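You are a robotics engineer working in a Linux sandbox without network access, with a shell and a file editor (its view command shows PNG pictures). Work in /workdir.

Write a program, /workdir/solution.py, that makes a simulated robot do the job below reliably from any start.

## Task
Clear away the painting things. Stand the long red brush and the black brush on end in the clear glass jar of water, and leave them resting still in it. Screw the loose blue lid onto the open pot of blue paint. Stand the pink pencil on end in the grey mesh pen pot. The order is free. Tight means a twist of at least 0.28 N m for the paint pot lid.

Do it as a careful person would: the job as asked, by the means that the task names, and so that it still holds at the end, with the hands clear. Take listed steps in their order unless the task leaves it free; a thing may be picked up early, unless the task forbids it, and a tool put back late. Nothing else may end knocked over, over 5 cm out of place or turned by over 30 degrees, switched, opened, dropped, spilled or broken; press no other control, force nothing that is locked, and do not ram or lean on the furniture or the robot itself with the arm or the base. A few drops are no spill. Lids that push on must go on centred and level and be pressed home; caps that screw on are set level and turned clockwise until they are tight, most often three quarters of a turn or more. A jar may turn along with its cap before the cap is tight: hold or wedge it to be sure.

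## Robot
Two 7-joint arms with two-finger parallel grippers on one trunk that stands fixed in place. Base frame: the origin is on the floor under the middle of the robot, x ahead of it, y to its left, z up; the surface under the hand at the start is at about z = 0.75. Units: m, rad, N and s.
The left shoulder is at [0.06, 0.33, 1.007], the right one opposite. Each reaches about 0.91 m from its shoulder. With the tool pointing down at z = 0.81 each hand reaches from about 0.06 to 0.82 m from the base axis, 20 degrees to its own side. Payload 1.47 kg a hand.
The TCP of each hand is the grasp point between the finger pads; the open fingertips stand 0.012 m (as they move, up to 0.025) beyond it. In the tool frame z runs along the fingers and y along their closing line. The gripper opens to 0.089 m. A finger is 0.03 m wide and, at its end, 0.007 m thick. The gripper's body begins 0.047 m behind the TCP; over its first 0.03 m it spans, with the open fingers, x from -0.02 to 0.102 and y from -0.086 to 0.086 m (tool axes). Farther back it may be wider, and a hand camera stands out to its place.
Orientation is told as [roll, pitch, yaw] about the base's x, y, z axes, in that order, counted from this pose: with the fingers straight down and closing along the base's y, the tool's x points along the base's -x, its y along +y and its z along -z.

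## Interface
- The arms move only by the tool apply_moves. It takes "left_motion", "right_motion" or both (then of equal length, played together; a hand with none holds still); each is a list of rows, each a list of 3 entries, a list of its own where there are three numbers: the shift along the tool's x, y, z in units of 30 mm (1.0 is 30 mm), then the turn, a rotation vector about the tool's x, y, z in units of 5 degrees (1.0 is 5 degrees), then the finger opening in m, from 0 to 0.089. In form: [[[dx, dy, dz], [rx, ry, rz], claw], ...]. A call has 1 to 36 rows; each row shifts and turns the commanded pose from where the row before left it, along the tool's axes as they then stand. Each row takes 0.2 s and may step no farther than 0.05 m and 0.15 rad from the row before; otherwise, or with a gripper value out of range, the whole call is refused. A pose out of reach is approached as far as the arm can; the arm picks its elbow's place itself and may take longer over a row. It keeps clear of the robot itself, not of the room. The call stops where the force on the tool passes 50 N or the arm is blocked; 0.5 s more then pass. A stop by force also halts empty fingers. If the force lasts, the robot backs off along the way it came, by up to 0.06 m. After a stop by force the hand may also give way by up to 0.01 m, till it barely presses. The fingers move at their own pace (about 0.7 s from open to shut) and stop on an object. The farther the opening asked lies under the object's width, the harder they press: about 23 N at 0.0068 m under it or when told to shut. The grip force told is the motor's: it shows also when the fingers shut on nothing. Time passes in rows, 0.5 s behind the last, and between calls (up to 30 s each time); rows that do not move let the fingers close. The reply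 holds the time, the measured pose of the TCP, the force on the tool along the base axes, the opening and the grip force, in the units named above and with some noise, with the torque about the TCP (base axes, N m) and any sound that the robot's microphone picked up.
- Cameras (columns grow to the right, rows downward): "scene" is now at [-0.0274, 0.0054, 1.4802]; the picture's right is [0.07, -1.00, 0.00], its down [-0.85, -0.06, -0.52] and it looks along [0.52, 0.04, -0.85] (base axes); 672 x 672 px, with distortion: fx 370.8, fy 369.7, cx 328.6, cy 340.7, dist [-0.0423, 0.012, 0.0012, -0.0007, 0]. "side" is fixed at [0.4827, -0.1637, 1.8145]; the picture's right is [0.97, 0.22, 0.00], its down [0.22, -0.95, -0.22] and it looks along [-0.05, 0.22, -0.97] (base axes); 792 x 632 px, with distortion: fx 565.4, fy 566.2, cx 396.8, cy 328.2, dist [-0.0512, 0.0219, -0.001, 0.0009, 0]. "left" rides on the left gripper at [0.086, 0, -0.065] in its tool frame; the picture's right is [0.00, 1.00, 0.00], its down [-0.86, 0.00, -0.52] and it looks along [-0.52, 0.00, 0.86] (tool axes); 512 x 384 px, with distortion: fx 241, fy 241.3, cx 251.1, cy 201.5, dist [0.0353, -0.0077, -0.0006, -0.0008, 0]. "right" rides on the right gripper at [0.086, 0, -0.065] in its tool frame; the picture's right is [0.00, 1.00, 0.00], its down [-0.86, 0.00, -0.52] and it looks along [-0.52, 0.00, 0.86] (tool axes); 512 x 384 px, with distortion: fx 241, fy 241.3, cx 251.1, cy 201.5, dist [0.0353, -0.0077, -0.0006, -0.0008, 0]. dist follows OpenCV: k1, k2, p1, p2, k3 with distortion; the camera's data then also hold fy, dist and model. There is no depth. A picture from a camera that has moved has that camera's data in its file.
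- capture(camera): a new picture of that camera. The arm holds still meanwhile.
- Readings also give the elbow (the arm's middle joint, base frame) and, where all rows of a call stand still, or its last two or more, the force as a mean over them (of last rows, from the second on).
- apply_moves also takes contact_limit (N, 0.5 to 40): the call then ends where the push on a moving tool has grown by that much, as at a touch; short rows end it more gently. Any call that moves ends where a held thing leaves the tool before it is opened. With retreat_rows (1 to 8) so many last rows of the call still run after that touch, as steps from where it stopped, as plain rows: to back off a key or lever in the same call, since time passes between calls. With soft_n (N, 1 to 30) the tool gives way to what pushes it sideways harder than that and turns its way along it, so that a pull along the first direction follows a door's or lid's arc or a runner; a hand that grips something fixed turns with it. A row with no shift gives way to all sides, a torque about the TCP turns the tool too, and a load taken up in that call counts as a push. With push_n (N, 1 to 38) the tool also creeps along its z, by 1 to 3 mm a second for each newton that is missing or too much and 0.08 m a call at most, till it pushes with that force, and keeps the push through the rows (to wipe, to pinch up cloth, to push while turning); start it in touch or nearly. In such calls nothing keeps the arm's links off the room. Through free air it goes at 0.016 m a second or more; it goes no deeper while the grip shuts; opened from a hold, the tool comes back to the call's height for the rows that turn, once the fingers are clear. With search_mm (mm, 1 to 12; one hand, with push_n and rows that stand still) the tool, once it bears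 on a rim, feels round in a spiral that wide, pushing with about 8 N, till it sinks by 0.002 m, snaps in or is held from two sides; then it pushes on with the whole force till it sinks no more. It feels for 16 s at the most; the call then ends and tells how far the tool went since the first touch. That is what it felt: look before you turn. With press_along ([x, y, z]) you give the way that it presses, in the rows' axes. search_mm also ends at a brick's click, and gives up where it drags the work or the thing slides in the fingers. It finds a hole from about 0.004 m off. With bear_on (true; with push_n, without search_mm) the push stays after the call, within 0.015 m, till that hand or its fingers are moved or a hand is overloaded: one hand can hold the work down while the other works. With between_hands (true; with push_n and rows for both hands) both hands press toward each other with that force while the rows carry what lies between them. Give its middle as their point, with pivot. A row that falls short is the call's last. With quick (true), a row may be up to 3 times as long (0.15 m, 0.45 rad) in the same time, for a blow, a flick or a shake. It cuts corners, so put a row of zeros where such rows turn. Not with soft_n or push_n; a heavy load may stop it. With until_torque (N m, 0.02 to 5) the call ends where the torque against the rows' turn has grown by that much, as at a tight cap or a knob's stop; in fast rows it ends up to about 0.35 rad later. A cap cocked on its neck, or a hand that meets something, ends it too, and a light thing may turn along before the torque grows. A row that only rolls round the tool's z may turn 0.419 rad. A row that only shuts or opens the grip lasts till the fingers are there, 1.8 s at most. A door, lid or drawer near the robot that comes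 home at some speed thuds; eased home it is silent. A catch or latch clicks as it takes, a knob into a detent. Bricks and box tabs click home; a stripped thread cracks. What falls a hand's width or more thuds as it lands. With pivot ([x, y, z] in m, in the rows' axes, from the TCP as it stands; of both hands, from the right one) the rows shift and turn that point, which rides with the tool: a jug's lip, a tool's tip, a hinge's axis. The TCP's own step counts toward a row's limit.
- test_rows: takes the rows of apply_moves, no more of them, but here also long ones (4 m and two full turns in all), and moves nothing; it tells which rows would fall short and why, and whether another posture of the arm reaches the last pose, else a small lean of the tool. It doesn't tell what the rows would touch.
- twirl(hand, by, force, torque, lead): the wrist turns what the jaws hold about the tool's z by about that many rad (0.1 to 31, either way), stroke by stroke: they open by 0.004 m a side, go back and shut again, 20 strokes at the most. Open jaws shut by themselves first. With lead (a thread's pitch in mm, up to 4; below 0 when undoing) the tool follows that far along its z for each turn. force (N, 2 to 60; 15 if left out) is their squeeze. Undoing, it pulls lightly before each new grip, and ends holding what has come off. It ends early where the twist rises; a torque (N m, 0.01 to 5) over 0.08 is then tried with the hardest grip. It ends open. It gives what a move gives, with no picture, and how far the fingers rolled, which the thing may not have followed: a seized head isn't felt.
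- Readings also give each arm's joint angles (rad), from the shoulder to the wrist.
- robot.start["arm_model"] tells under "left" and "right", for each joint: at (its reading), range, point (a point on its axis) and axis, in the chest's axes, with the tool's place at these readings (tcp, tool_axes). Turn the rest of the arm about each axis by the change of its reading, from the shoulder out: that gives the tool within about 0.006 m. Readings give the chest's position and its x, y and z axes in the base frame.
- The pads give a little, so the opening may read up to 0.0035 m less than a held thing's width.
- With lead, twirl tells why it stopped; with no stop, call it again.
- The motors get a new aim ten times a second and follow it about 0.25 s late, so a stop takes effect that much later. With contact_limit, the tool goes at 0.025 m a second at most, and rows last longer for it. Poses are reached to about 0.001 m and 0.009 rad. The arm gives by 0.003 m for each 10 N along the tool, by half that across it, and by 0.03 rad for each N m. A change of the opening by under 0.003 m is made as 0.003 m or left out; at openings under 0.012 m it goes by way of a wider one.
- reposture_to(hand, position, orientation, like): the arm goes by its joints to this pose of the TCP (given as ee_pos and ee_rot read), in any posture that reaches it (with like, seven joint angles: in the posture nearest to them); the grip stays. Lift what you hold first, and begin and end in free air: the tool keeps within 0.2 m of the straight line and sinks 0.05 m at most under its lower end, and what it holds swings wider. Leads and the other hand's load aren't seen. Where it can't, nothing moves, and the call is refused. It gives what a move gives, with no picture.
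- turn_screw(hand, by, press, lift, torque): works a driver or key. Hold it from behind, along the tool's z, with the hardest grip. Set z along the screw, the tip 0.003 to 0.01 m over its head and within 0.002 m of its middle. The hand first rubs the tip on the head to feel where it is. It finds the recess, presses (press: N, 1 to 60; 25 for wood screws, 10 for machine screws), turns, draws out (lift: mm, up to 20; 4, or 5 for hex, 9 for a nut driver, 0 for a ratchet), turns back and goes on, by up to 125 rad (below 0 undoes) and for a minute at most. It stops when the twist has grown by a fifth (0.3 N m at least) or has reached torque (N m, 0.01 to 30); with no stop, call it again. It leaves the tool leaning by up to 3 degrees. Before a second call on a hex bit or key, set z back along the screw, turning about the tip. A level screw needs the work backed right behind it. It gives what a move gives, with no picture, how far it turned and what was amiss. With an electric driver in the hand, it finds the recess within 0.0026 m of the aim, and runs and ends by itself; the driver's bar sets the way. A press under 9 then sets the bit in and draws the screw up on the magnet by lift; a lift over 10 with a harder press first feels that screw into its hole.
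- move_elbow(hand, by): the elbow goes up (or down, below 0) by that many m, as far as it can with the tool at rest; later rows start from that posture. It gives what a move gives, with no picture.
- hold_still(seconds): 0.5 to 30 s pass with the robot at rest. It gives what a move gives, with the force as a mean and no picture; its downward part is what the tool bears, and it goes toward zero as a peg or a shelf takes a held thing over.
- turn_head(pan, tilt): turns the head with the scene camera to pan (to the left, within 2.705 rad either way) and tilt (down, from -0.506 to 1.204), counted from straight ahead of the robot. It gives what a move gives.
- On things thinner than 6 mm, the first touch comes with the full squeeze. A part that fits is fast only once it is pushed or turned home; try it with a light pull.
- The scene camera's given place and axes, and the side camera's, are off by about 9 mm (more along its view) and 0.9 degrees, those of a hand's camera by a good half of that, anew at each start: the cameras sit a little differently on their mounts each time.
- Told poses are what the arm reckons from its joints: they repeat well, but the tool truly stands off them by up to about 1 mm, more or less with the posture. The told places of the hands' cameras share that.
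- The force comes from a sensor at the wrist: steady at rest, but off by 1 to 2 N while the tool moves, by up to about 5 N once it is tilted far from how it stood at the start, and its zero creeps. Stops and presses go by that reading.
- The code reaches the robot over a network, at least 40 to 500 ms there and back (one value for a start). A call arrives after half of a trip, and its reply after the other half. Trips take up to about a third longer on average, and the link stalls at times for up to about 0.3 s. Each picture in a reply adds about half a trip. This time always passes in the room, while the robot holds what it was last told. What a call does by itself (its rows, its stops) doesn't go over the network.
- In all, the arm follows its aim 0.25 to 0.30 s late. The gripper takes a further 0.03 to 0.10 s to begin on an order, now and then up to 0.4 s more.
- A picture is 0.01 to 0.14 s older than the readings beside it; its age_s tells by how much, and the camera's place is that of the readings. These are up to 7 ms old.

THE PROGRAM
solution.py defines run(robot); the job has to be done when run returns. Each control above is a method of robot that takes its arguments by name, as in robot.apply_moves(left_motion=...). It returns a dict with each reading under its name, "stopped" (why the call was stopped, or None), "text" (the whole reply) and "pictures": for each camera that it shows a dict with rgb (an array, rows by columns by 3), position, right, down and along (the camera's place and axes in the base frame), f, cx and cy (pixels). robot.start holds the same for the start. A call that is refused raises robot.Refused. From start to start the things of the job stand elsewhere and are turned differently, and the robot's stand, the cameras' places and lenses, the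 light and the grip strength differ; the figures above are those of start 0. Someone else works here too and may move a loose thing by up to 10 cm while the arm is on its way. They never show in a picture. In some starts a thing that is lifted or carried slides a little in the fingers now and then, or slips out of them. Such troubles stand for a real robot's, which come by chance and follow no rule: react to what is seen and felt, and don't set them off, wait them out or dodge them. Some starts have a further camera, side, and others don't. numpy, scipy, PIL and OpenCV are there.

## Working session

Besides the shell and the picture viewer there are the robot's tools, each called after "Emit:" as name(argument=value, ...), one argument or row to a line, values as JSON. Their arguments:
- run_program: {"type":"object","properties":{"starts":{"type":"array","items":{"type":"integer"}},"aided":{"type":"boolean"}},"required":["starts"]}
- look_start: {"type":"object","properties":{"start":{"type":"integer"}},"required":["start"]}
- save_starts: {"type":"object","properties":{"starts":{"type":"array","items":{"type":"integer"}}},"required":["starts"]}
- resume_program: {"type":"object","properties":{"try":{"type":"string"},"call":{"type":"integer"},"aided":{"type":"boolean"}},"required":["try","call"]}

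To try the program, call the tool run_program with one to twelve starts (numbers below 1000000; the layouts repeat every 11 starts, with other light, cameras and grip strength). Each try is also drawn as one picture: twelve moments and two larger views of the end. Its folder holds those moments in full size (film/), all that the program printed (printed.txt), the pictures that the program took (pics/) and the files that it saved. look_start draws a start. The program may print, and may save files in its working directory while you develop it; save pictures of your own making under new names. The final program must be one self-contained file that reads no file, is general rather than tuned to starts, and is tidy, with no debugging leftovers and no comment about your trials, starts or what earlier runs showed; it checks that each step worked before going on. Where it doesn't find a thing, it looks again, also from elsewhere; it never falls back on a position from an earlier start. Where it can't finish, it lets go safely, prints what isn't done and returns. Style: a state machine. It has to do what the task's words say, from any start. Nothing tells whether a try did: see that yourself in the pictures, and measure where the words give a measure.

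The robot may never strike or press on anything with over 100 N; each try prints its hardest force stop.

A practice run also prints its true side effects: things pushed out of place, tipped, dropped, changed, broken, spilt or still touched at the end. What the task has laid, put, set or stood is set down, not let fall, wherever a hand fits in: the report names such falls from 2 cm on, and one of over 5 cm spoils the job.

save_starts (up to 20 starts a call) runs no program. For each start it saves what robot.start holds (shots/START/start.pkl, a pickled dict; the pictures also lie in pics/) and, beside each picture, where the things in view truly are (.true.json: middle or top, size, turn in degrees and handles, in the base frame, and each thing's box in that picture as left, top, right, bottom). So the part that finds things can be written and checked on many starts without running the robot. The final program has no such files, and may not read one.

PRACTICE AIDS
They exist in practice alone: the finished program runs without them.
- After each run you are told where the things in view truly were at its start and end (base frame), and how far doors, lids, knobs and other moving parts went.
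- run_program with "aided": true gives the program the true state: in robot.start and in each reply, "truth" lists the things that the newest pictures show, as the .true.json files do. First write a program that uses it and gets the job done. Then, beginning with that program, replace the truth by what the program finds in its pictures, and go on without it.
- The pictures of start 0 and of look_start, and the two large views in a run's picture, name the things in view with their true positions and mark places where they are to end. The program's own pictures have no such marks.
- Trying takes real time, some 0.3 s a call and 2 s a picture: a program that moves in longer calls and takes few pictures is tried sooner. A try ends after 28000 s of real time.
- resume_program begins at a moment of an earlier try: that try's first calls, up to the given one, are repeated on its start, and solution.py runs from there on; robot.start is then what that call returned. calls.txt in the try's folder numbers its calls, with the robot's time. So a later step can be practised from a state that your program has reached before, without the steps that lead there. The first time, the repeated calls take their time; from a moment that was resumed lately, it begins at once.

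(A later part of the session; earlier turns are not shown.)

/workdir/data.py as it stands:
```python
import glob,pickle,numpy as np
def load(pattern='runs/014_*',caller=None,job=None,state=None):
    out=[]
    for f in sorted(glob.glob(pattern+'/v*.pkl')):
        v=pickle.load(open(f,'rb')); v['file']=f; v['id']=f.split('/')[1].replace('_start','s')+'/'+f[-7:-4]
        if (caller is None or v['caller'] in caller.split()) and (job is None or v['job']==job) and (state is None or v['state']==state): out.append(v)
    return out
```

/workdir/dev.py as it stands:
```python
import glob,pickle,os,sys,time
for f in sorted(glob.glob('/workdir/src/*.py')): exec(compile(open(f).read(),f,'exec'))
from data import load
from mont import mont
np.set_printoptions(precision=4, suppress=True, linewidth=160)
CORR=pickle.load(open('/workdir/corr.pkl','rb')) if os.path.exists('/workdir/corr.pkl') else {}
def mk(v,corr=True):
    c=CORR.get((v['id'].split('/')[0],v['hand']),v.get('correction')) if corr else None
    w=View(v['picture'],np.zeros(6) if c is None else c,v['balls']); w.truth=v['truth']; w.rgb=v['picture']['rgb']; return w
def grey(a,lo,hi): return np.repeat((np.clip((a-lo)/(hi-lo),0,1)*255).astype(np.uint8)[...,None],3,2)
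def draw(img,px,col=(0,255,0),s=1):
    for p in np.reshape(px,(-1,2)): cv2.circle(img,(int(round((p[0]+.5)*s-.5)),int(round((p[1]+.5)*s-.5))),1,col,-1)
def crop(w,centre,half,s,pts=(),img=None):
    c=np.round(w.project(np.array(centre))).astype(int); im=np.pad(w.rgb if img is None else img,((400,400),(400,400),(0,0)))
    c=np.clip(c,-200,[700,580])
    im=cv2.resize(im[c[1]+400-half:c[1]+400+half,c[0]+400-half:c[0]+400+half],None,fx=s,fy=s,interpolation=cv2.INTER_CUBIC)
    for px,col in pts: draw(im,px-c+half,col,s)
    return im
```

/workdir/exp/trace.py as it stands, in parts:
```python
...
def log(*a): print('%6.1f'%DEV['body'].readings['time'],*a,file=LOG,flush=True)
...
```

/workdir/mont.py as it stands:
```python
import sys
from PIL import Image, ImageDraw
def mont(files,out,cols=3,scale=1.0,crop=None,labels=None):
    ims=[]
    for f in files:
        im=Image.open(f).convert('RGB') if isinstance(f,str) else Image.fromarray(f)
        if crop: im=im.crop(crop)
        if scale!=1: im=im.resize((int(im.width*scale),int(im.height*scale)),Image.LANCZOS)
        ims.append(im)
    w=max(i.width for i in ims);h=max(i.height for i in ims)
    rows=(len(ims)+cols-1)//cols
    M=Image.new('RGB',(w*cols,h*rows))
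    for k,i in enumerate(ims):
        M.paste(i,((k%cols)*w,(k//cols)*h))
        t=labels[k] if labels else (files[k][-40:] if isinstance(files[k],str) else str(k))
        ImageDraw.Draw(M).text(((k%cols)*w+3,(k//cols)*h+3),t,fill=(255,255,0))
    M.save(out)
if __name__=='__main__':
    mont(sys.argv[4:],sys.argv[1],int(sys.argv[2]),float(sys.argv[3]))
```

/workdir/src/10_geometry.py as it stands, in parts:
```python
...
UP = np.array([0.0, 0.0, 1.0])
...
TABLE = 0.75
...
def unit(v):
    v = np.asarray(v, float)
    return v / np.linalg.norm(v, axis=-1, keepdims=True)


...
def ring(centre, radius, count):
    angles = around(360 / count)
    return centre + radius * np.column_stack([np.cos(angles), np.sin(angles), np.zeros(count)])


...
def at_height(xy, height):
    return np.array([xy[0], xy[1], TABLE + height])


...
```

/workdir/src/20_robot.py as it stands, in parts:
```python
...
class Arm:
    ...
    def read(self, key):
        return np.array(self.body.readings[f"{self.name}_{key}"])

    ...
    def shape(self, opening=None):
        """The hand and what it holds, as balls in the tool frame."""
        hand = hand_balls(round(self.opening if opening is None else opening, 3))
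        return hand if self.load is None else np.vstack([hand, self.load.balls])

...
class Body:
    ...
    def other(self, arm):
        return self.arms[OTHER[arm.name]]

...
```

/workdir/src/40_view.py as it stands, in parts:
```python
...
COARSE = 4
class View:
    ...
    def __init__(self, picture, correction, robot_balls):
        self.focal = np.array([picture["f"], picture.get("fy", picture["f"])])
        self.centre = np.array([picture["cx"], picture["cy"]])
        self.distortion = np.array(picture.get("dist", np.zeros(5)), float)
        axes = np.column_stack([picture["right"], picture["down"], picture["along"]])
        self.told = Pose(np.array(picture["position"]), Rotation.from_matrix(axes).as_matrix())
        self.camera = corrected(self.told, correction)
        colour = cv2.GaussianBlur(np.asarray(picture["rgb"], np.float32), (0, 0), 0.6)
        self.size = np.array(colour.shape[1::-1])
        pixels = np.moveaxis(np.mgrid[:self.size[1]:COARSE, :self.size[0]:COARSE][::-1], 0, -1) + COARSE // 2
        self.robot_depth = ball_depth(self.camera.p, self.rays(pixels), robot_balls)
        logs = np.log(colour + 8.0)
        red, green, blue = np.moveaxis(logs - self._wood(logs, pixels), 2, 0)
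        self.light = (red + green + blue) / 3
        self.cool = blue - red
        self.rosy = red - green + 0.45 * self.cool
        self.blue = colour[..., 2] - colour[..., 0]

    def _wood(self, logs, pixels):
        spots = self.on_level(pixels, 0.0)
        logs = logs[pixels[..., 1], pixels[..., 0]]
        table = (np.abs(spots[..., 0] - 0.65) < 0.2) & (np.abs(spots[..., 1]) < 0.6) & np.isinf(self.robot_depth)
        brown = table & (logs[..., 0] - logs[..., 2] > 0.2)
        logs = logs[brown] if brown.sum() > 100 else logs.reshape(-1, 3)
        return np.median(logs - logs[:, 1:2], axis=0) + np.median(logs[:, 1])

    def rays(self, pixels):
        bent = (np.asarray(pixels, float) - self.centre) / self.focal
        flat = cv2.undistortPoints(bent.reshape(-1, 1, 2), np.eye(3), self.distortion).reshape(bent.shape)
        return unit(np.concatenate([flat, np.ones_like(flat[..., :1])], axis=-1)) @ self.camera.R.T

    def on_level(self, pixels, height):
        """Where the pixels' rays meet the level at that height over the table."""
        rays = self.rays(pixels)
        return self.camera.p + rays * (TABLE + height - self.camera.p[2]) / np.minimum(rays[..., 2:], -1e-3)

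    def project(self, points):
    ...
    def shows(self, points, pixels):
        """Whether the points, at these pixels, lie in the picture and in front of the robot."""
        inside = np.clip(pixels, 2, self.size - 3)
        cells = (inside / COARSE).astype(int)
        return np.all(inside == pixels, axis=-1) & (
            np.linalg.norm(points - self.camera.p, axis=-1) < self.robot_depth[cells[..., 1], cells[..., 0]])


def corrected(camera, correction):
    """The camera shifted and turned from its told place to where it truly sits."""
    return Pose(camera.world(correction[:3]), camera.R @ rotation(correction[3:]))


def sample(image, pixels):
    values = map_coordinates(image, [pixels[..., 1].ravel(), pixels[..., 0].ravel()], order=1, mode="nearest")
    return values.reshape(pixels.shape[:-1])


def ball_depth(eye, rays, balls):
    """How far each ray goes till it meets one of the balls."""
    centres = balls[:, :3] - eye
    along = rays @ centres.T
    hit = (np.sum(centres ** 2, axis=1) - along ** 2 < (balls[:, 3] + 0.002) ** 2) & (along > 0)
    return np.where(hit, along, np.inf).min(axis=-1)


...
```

View /workdir/v/b.png

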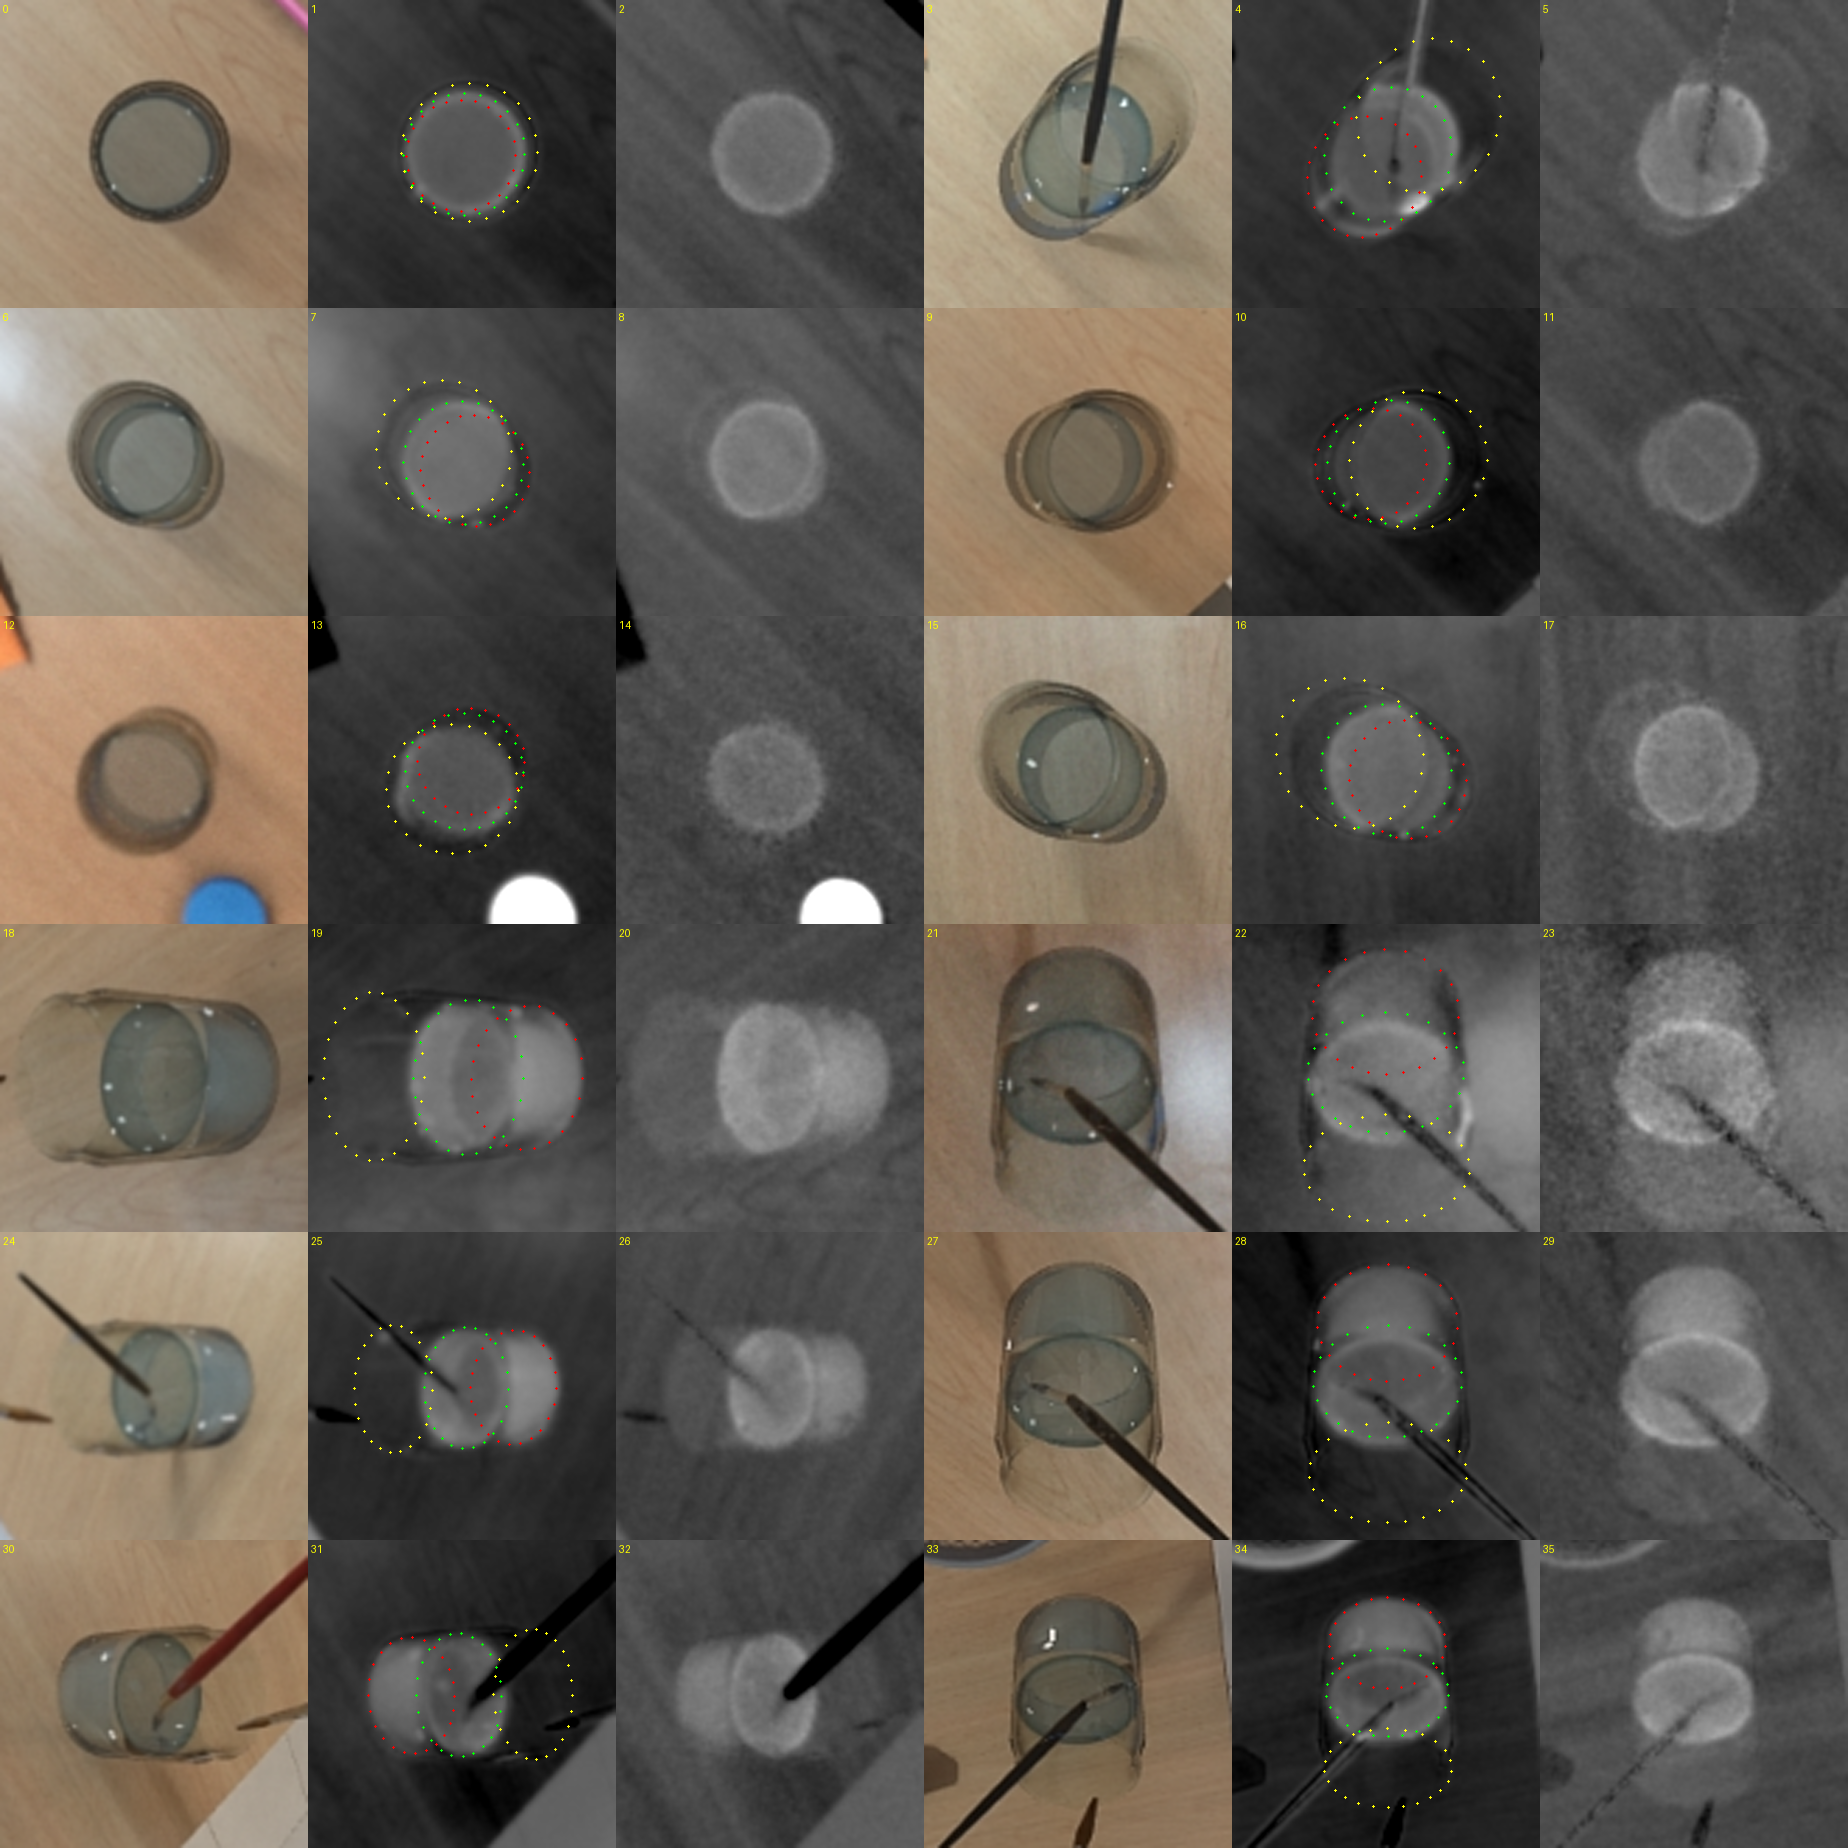

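View /workdir/v/a.png

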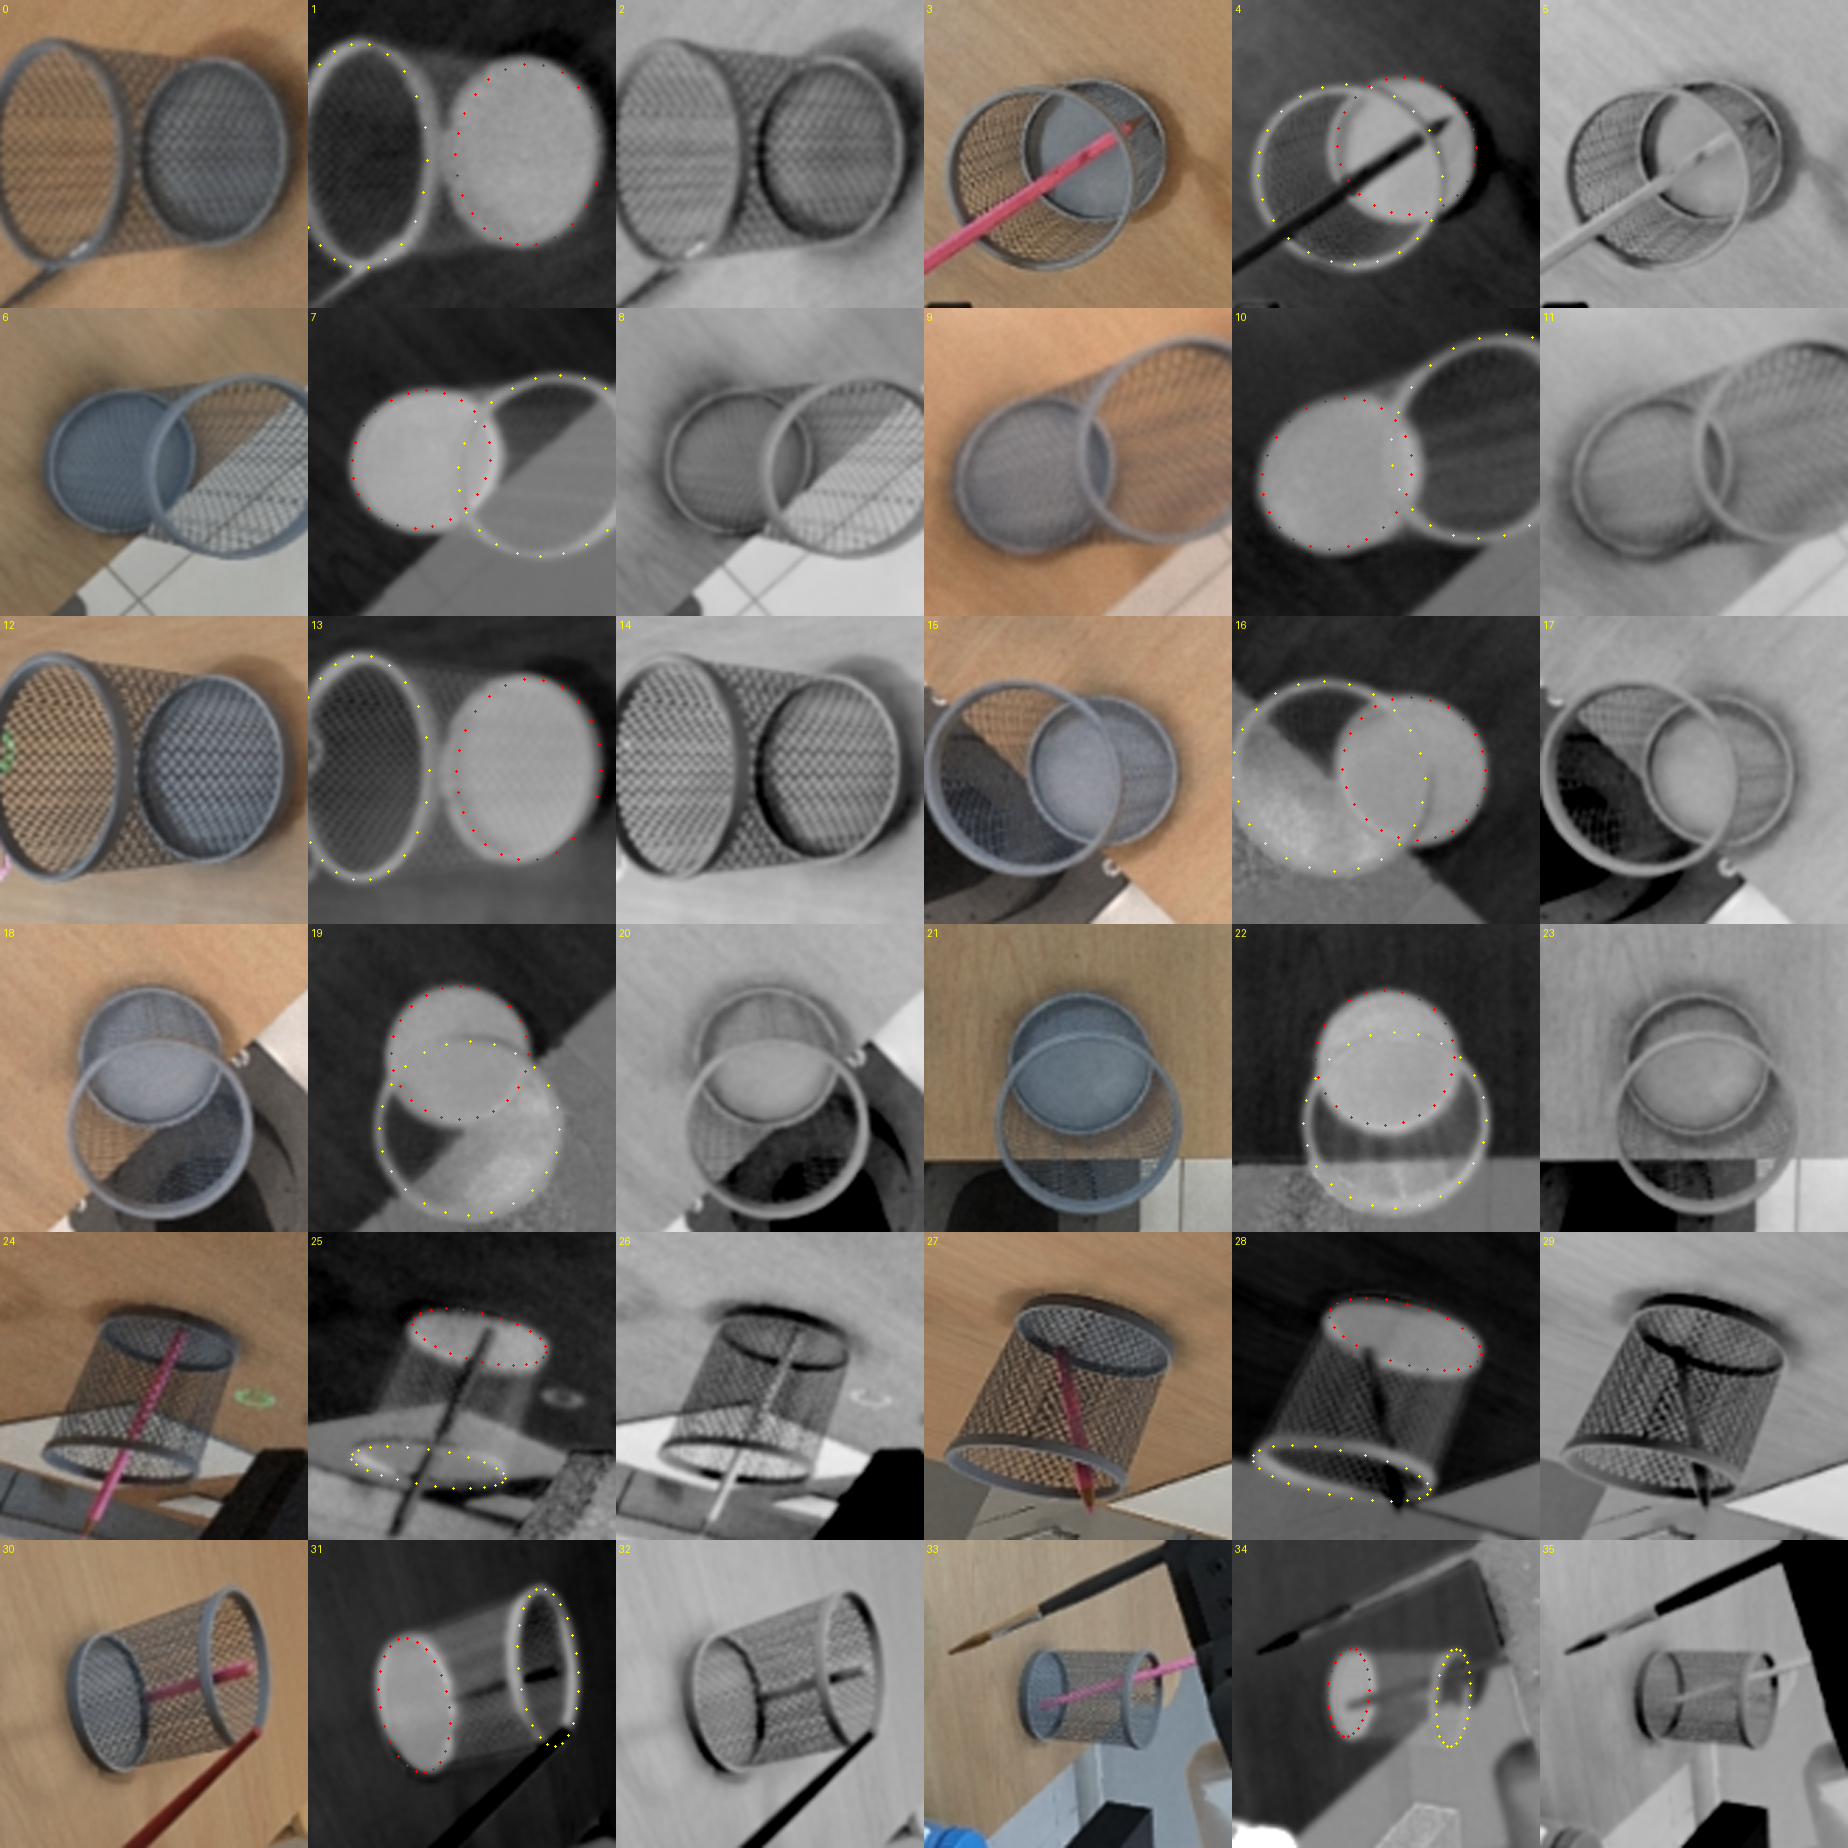

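```bash
cd /workdir; cat > v/m2.py <<'E'
import sys; sys.path.insert(0,'/workdir')
from dev import *
from collections import defaultdict
V=load('runs/01[24]_*'); D=defaultdict(list)
for v in V:
    w=mk(v)
    for name,z,r in (('jar',.044,.0305),('pen pot',.005,.04),('lid',None,.024)):
        if name not in v['truth']: continue
        T=np.array(v['truth'][name]['centre']); c=at_height(T,z) if z else T+.006*UP
        P=ring(c,r,24); px=w.project(P)
        if not w.shows(P,px).all(): continue
        far=np.sum((P-c)*(w.camera.p-P),1)<0
        for lab,rr,sel in (('in',r-.005,slice(None)),('outfar',r+.005,far),('outnear',r+.005,~far)):
            px=w.project(ring(c,rr,24))[sel]
            if len(px): D[name,lab].append([np.median(sample(f,px)) for f in (w.cool,w.rosy,w.light,w.blue)])
for k,d in D.items():
    print(k,len(d)); 
    for nm,col in zip(('cool','rosy','light','blue'),np.array(d).T): print('    %6s'%nm,np.round(np.percentile(col,[0,2,10,50,90,98,100]),2))
E
python3 v/m2.py
```

```text
('jar', 'in') 240
      cool [0.11 0.13 0.16 0.26 0.34 0.43 0.55]
      rosy [-0.06 -0.06 -0.05 -0.04 -0.03 -0.02 -0.02]
     light [-0.52 -0.52 -0.48 -0.34 -0.19 -0.03  0.05]
      blue [-32.97 -27.45 -20.88  -8.78  -0.26   9.24  25.67]
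('jar', 'outfar') 240
      cool [-0.09 -0.08 -0.05  0.06  0.19  0.26  0.33]
      rosy [-0.04 -0.04 -0.03 -0.01  0.    0.    0.01]
     light [-0.71 -0.64 -0.55 -0.18  0.04  0.12  0.14]
      blue [-71.2  -52.43 -44.83 -33.64 -19.67 -11.64  -3.21]
('jar', 'outnear') 237
      cool [-0.08 -0.06 -0.01  0.09  0.21  0.3   0.32]
      rosy [-0.04 -0.03 -0.03 -0.01  0.    0.    0.01]
     light [-0.57 -0.51 -0.38 -0.23 -0.04  0.07  0.09]
      blue [-60.43 -54.05 -42.26 -28.05 -15.71  -7.85  -4.75]
('lid', 'in') 351
      cool [0.9  0.94 1.39 1.6  1.74 1.8  1.88]
      rosy [-0.36 -0.33 -0.31 -0.27 -0.19 -0.1  -0.09]
     light [-0.78 -0.33 -0.25 -0.17 -0.03  0.18  0.26]
      blue [ 61.29  98.29 121.15 153.52 171.78 183.43 199.28]
('lid', 'outfar') 351
      cool [-0.15 -0.08 -0.05  0.03  0.24  0.47  0.63]
      rosy [-0.02 -0.01 -0.    0.01  0.02  0.03  0.05]
     light [-1.22 -0.85 -0.23 -0.09  0.1   0.23  0.35]
      blue [-100.3   -60.33  -52.97  -40.38  -18.09   22.78   43.24]
('lid', 'outnear') 351
      cool [-0.27 -0.16 -0.03  0.16  1.17  1.38  1.45]
      rosy [-0.16 -0.14 -0.11  0.    0.02  0.03  0.04]
     light [-0.98 -0.92 -0.75 -0.42 -0.24 -0.19  0.05]
      blue [-56.61 -49.22 -40.73 -17.8   53.18  80.19 107.59]
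('pen pot', 'in') 195
      cool [0.24 0.36 0.4  0.46 0.51 0.58 0.61]
      rosy [-0.01 -0.01 -0.    0.    0.01  0.01  0.02]
     light [-0.9  -0.75 -0.57 -0.39 -0.28 -0.24 -0.08]
      blue [-10.05  -5.32   0.84   7.63  18.79  26.36  28.99]
('pen pot', 'outfar') 195
      cool [0.07 0.09 0.16 0.29 0.42 0.52 0.56]
      rosy [-0.01 -0.    0.    0.01  0.02  0.02  0.02]
     light [-0.8  -0.74 -0.56 -0.37 -0.24 -0.16 -0.13]
      blue [-43.68 -37.36 -22.32  -6.39  10.55  16.74  18.74]
('pen pot', 'outnear') 195
      cool [-0.24 -0.21 -0.13 -0.02  0.05  0.1   0.13]
      rosy [-0.01 -0.   -0.    0.01  0.02  0.02  0.03]
     light [-1.13 -0.86 -0.66 -0.41 -0.28 -0.24 -0.15]
      blue [-66.04 -61.14 -52.05 -36.62 -22.57 -16.69 -15.18]
```

```bash
cd /workdir; python3 - <<'E'
import re
p='src/40_view.py'; s=open(p).read()
s=s.replace("""        self.blue = colour[..., 2] - colour[..., 0]
""","""        self.blue = colour[..., 2] - colour[..., 0]
        self.paint = 0.45 * colour[..., 2] - colour[..., 0]
""")
s=s.replace("""        pixels = np.moveaxis(np.mgrid[:self.size[1]:COARSE, :self.size[0]:COARSE][::-1], 0, -1) + COARSE // 2
        self.robot_depth = ball_depth(self.camera.p, self.rays(pixels), robot_balls)
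        logs = np.log(colour + 8.0)
        red, green, blue = np.moveaxis(logs - self._wood(logs, pixels), 2, 0)
""","""        self.grid = np.moveaxis(np.mgrid[:self.size[1]:COARSE, :self.size[0]:COARSE][::-1], 0, -1) + COARSE // 2
        self.robot_depth = ball_depth(self.camera.p, self.rays(self.grid), robot_balls)
        logs = np.log(colour + 8.0)
        red, green, blue = np.moveaxis(logs - self._wood(logs), 2, 0)
""")
s=s.replace("""    def _wood(self, logs, pixels):
        spots = self.on_level(pixels, 0.0)
        logs = logs[pixels[..., 1], pixels[..., 0]]
""","""    def _wood(self, logs):
        spots, logs = self.on_level(self.grid, 0.0), logs[COARSE // 2::COARSE, COARSE // 2::COARSE]
""")
s=s.replace("""

def corrected(""","""
    def spots(self, mask, height):
        \"\"\"The places over the table, at that height, where the mask is set.\"\"\"
        chosen = (sample(mask, self.grid) > 0.5) & np.isinf(self.robot_depth)
        spots = self.on_level(self.grid, height)[chosen]
        return spots[on_table(spots)]


def on_table(points):
    return (np.abs(points[..., 0] - 0.6) < 0.28) & (np.abs(points[..., 1]) < 0.68)


def corrected(""")
s=s.replace("""    values = map_coordinates(image, [pixels[..., 1].ravel(), pixels[..., 0].ravel()], order=1, mode="nearest")
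""","""    places = [pixels[..., 1].ravel(), pixels[..., 0].ravel()]
    values = map_coordinates(np.asarray(image, np.float32), places, order=1, mode="nearest")
""")
open(p,'w').write(s)
E
cat > src/50_finding.py <<'E'
def climb(score, starts, steps, rounds):
    """Pattern search from each start (a row of numbers), in shrinking steps. Returns the scores and the rows."""
    moves = np.array(list(itertools.product((0, -1, 1), repeat=len(steps)))) * steps
    for k in range(rounds):
        trials = starts[:, None] + moves * 0.7 ** k
        scores = score(trials.reshape(-1, len(steps))).reshape(len(starts), -1)
        starts = trials[np.arange(len(starts)), scores.argmax(axis=1)]
    return scores.max(axis=1), starts


def best_few(scores, rows, apart, count):
    """The rows with the best scores that lie apart from each other."""
    chosen = []
    while len(chosen) < count and len(rows):
        chosen.append(rows[scores.argmax()])
        others = np.any(np.abs(rows - chosen[-1]) > apart, axis=1)
        scores, rows = scores[others], rows[others]
    return np.array(chosen)


# ------------------------------------------------------------------ finding round things

Face = namedtuple("Face", "colour radius far near")
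FACES = {
    "jar": Face("water", 0.0305, 0.044, 0.044),
    "pen pot": Face("grey", 0.040, 0.008, 0.001),
    "open pot": Face("blue", 0.0239, 0.040, 0.034),
    "closed pot": Face("blue", 0.0239, 0.054, 0.034),
    "lid": Face("blue", 0.0239, 0.0124, 0.003),
}
SPOKES = ring(np.zeros(3), 1.0, 48)
Rim = namedtuple("Rim", "offsets edges normals")


def colour_tests(view, colour):
    """Where the picture has that colour, and the images that fall by about 1 where it ends."""
    if colour == "blue":
        return (view.cool > 0.7) & (view.blue > 30), [view.blue / 90]
    if colour == "grey":
        return (np.abs(view.cool - 0.5) < 0.27) & (np.abs(view.rosy) < 0.06), [view.cool / 0.25]
    return (np.abs(view.cool - 0.35) < 0.3) & (view.rosy < 0.0), [view.cool / 0.15, view.rosy / -0.025]


def outline(view, face, centres, spokes):
    """The outline of a face round the middles of its top, and which of its points are on the near side."""
    points = centres[..., None, :] + face.radius * spokes
    near = np.sum(spokes * (view.camera.p - points), axis=-1) > 0
    return points + near[..., None] * (face.near - face.far) * UP, near


def face_score(view, face, tests, centres, gap):
    """Between 0 and 1: how well the picture shows the face at each of the centres."""
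    points, _ = outline(view, face, centres, SPOKES[::2])
    pixels = view.project(points)
    step = gap / face.radius * (pixels - pixels.mean(axis=-2, keepdims=True))
    shown, (coloured, images) = view.shows(points, pixels), tests
    counts = shown * sample(coloured, pixels - step)
    falls = [np.sum(counts * np.clip(sample(image, pixels - step) - sample(image, pixels + step), -1, 1), axis=-1)
             for image in images]
    return np.min(falls, axis=0) / np.maximum(shown.sum(axis=-1), 0.8 * shown.shape[-1])


def find_edges(image, pixels, normals, reach):
    """Where the image falls most steeply along each normal, and by how much."""
    steps = np.arange(-reach - 2.5, reach + 2.6, 0.5)
    profile = sample(image, pixels[:, None] + steps[:, None] * normals[:, None])
    falls, steps = profile[:, :-2] - profile[:, 2:], steps[1:-1]
    peaks = falls[:, 4:-4].argmax(axis=1) + 4
    window = np.abs(np.arange(len(steps)) - peaks[:, None]) <= 4
    weights = np.maximum(falls - 0.3 * falls[np.arange(len(falls)), peaks][:, None], 1e-9) * window
    return pixels + normals * (weights @ steps / weights.sum(axis=1))[:, None], np.sum(falls * window, axis=1) / 2


def trace_rim(view, face, centre, reach, all_round):
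    """The edge of a blue face near its expected outline: on the far side, or all round."""
    points, near = outline(view, face, centre, SPOKES)
    pixels = view.project(points)
    normals = unit(view.project(points + 0.001 * np.cross(UP, SPOKES)) - pixels)[:, ::-1] * (-1, 1)
    on_wood = sample(view.cool, pixels + (reach + 1) * normals) < 0.25
    found = [find_edges(image, pixels, normals, reach) for image in (view.paint, view.blue)]
    edges, falls = np.where(on_wood[:, None], found[0][0], found[1][0]), np.where(on_wood, found[0][1], found[1][1])
    good = (falls > 15) & (~near | (all_round & on_wood)) & np.all((pixels > 4) & (pixels < view.size - 5), axis=1)
    return Rim((points - centre)[good], edges[good], normals[good])


def rim_misses(view, rim, centre):
    return np.sum((view.project(centre + rim.offsets) - rim.edges) * rim.normals, axis=1)


def fit_rim(view, face, centre, all_round):
    """The middle of a blue face's top, found by its size at whatever height, and its rim. None if it does not fit."""
    for reach in (4, 2, 2):
        rim = trace_rim(view, face, centre, reach, all_round)
        if len(rim.edges) < 12:
            return None
        fit = least_squares(lambda trial: rim_misses(view, rim, trial), centre, x_scale=0.001, loss="cauchy", f_scale=0.4)
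        centre = fit.x
    fitting = np.abs(fit.fun) < 0.8
    return (centre, Rim(*(part[fitting] for part in rim))) if fitting.sum() >= max(12, 0.6 * len(fitting)) else None


def round_sightings(view, name, around_place=None, within=math.inf):
    """Everything in the picture that looks like the round thing, the best first."""
    face = FACES[name]
    tests = colour_tests(view, face.colour)
    spots = view.spots(cv2.blur(tests[0].astype(np.float32), (15, 15)), face.far)[:, :2]
    if around_place is not None:
        spots = spots[np.linalg.norm(spots - around_place, axis=1) < within]
    if not len(spots):
        return []

    def score(gap):
        return lambda xy: face_score(view, face, tests, np.insert(xy, 2, TABLE + face.far, axis=1), gap)

    _, spots = climb(score(0.004), best_few(score(0.006)(spots), spots, 0.02, 4), (0.003, 0.003), 4)
    scores, spots = climb(score(0.0025), spots, (0.0012, 0.0012), 5)
    return sorted(map(Sighting, scores, spots), key=lambda seen: -seen.score)
E
cat > v/t_round.py <<'E'
import sys; sys.path.insert(0,'/workdir')
from dev import *
from collections import defaultdict
V=load(sys.argv[1]); D=defaultdict(list); rows=[]
t0=time.time()
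for v in V[::int(sys.argv[2])]:
    w=mk(v)
    for name in ('jar','pen pot'):
        S=round_sightings(w,name); T=v['truth'].get(name)
        f=FACES[name]; vis=0
        if T:
            P=ring(at_height(T['centre'],f.far),f.radius,24); vis=w.shows(P,w.project(P)).mean()
        hit=[s for s in S if T and np.linalg.norm(s.place-T['centre'][:2])<.012]; miss=[s for s in S if not(T and np.linalg.norm(s.place-T['centre'][:2])<.012)]
        rows.append((name,v['id'],v['caller'],vis,hit[0].score if hit else 0,np.linalg.norm(hit[0].place-T['centre'][:2])*1e3 if hit else -1,miss[0].score if miss else 0,miss[0].place if miss else None,np.linalg.norm(w.camera.p-T['centre']) if T else 0))
print('time per view',(time.time()-t0)/len(rows)*2)
for name in ('jar','pen pot'):
    R=[r for r in rows if r[0]==name]
    for callers in ('look_down','look_across _insert check _line_up','calibrate reach_for seat tighten _pick'):
        Q=[r for r in R if r[2] in callers.split() and r[3]>.9]
        print(name,callers,len(Q),'score',np.round(np.percentile([r[4] for r in Q],[0,3,10,50,90]),2),'err',np.round(np.percentile([r[5] for r in Q if r[4]>.4],[50,90,98,100]),1))
    print(' worst true',[(r[1],r[2],round(r[4],2),round(r[8],2)) for r in sorted([r for r in R if r[3]>.9],key=lambda r:r[4])[:8]])
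    print(' worst err',[(r[1],r[2],round(r[4],2),round(r[5],1),round(r[3],1)) for r in sorted([r for r in R if r[4]>.4],key=lambda r:-r[5])[:6]])
    print(' best false',[(r[1],r[2],round(r[6],2),np.round(r[7],2)) for r in sorted(R,key=lambda r:-r[6])[:8]])
E
python3 v/t_round.py 'runs/01[24]_*' 2 | sed 's/np.float64//g; s/array//g'
```

```text
time per view 0.0489509442669764
jar look_down 38 score [0.52 0.58 0.61 0.69 0.89] err [1.9 4.  4.7 5.2]
jar look_across _insert check _line_up 46 score [0.48 0.54 0.62 0.74 0.84] err [1.3 3.9 5.6 5.6]
jar calibrate reach_for seat tighten _pick 33 score [0.23 0.43 0.66 0.82 0.92] err [2.3 5.3 5.6 5.6]
 worst true [('014s15/017', 'seat', (0.23), (0.31)), ('014s14/063', 'reach_for', (0.44), (0.41)), ('014s14/053', 'reach_for', (0.47), (0.41)), ('014s11/040', 'look_across', (0.48), (0.27)), ('014s12/056', 'look_down', (0.52), (0.36)), ('014s11/042', 'check', (0.53), (0.27)), ('014s15/031', 'look_across', (0.55), (0.49)), ('014s12/014', 'look_down', (0.58), (0.36))]
 worst err [('014s14/007', 'calibrate', (0.72), (7.1), (0.8)), ('014s14/005', 'calibrate', (0.64), (6.7), (0.9)), ('014s14/053', 'reach_for', (0.47), (5.6), (1.0)), ('014s14/063', 'reach_for', (0.44), (5.6), (1.0)), ('014s19/025', 'look_across', (0.61), (5.6), (1.0)), ('014s19/027', 'check', (0.63), (5.6), (1.0))]
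 best false [('014s12/058', 'reach_for', (0.55), ([ 0.54, -0.25])), ('014s20/000', 'look_down', (0.54), ([0.77, 0.3 ])), ('012s7/029', 'look_across', (0.53), ([ 0.39, -0.16])), ('014s19/013', 'look_down', (0.52), ([0.77, 0.3 ])), ('014s17/006', 'look_down', (0.51), ([ 0.61, -0.39])), ('014s21/025', 'look_across', (0.49), ([ 0.46, -0.31])), ('014s12/068', 'look_down', (0.49), ([0.82, 0.25])), ('014s16/018', '_is_seated', (0.49), ([ 0.47, -0.05]))]
pen pot look_down 43 score [0.78 0.79 0.8  0.9  0.96] err [3.1 4.5 5.9 6. ]
pen pot look_across _insert check _line_up 36 score [0.46 0.54 0.58 0.81 0.89] err [3.9 7.  8.5 8.5]
pen pot calibrate reach_for seat tighten _pick 21 score [0.44 0.54 0.67 0.8  0.84] err [ 5.1 10.3 11.3 11.4]
 worst true [('012s7/025', 'tighten', (0.44), (0.36)), ('014s11/048', 'check', (0.46), (0.56)), ('014s14/045', 'check', (0.54), (0.62)), ('014s14/043', 'look_across', (0.54), (0.62)), ('014s11/046', 'look_across', (0.56), (0.56)), ('014s15/021', 'tighten', (0.6), (0.45)), ('014s21/041', 'check', (0.61), (0.52)), ('014s20/034', 'check', (0.61), (0.59))]
 worst err [('014s12/032', '_pick', (0.73), (11.4), (1.0)), ('014s15/001', 'calibrate', (0.58), (11.1), (0.6)), ('014s12/064', '_pick', (0.76), (11.1), (1.0)), ('014s14/007', 'calibrate', (0.45), (10.9), (0.6)), ('014s11/024', '_check_lid', (0.75), (10.9), (1.0)), ('014s12/042', 'reach_for', (0.76), (10.3), (1.0))]
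 best false [('014s11/024', '_check_lid', (0.64), ([ 0.57, -0.28])), ('014s15/029', 'reach_for', (0.61), ([ 0.49, -0.22])), ('014s11/038', 'reach_for', (0.51), ([ 0.34, -0.06])), ('014s18/023', 'reach_for', (0.49), ([ 0.89, -0.04])), ('014s14/043', 'look_across', (0.46), ([ 0.41, -0.25])), ('014s14/045', 'check', (0.45), ([ 0.41, -0.25])), ('014s20/024', '_pick', (0.45), ([0.88, 0.02])), ('014s16/020', 'tighten', (0.43), ([0.6 , 0.06]))]
```

```bash
cd /workdir; cat > v/m2.py <<'E'
import sys; sys.path.insert(0,'/workdir')
from dev import *
V=load('runs/01[24]_*',caller='look_down look_across reach_for')
W=[(v,mk(v)) for v in V]
for name,feat in (('jar',lambda w:w.cool-5*w.rosy),('jar',lambda w:w.cool-12*w.rosy),('jar',lambda w:w.cool),('jar',lambda w:w.cool-5*w.rosy-.3*w.light),('pen pot',lambda w:w.cool),('pen pot',lambda w:w.blue/100)):
    f=FACES[name]; x=np.array([f.radius,f.far,f.near])
    for it in range(3):
        D=[]
        for v,w in W:
            if name not in v['truth']: continue
            T=np.array(v['truth'][name]['centre']); F=Face('',*x); c=at_height(T,F.far)
            P,near=outline(w,F,c,SPOKES); px=w.project(P)
            if w.shows(P,px).mean()<.9 or np.linalg.norm(w.camera.p-T)>.45: continue
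            n=unit(w.project(P+.001*np.cross(UP,SPOKES))-px)[:,::-1]*(-1,1)
            e,s=find_edges(cv2.GaussianBlur(feat(w),(0,0),.7),px,n,3); D.append((w,T,near,e,n,s))
        def res(x): return np.concatenate([np.sum((w.project(at_height(T,0)+x[0]*SPOKES+np.where(near,x[2],x[1])[:,None]*UP)-e)*n,1) for w,T,near,e,n,s in D])
        x=least_squares(res,x,x_scale=.001,loss='cauchy',f_scale=.7).x
    err=[];inl=[];st=[]
    for w,T,near,e,n,s in D:
        q=least_squares(lambda c:np.sum((w.project(at_height(c,0)+x[0]*SPOKES+np.where(near,x[2],x[1])[:,None]*UP)-e)*n,1),T[:2],x_scale=.001,loss='cauchy',f_scale=.7)
        ok=np.abs(q.fun)<1
        err.append(np.linalg.norm(q.x-T[:2])*1e3); inl.append((ok[~near].mean(),ok[near].mean() if near.any() else 1)); st.append((np.median(s[~near]),np.median(s[near]) if near.any() else 1))
    print(name,x,len(D),'err',np.round(np.percentile(err,[50,90,100]),1),'inl',np.round(np.percentile(inl,[5,50],axis=0).T.ravel(),2),'fall',np.round(np.percentile(st,[5,50],axis=0).T.ravel(),2))
E
python3 v/m2.py
```

```text
jar [0.03   0.046  0.0438] 112 err [1.4 3.1 5.5] inl [0.61 0.86 0.45 0.83] fall [0.27 0.33 0.17 0.26]
jar [0.03   0.046  0.0436] 112 err [1.3 3.  5.5] inl [0.56 0.85 0.53 0.86] fall [0.44 0.53 0.31 0.47]
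jar [0.0301 0.0455 0.0442] 112 err [1.7 4.1 5.8] inl [0.52 0.78 0.14 0.61] fall [0.12 0.2  0.06 0.13]
jar [0.0303 0.0455 0.0445] 112 err [1.4 3.  5.3] inl [0.48 0.84 0.68 0.95] fall [0.29 0.36 0.2  0.29]
pen pot [0.0413 0.0108 0.0061] 96 err [1.3 3.1 5.3] inl [0.56 0.88 0.67 1.  ] fall [0.19 0.32 0.36 0.43]
pen pot [0.0411 0.0114 0.0037] 97 err [1.3 2.7 5.2] inl [0.5  0.86 0.68 1.  ] fall [0.2  0.32 0.28 0.45]
```

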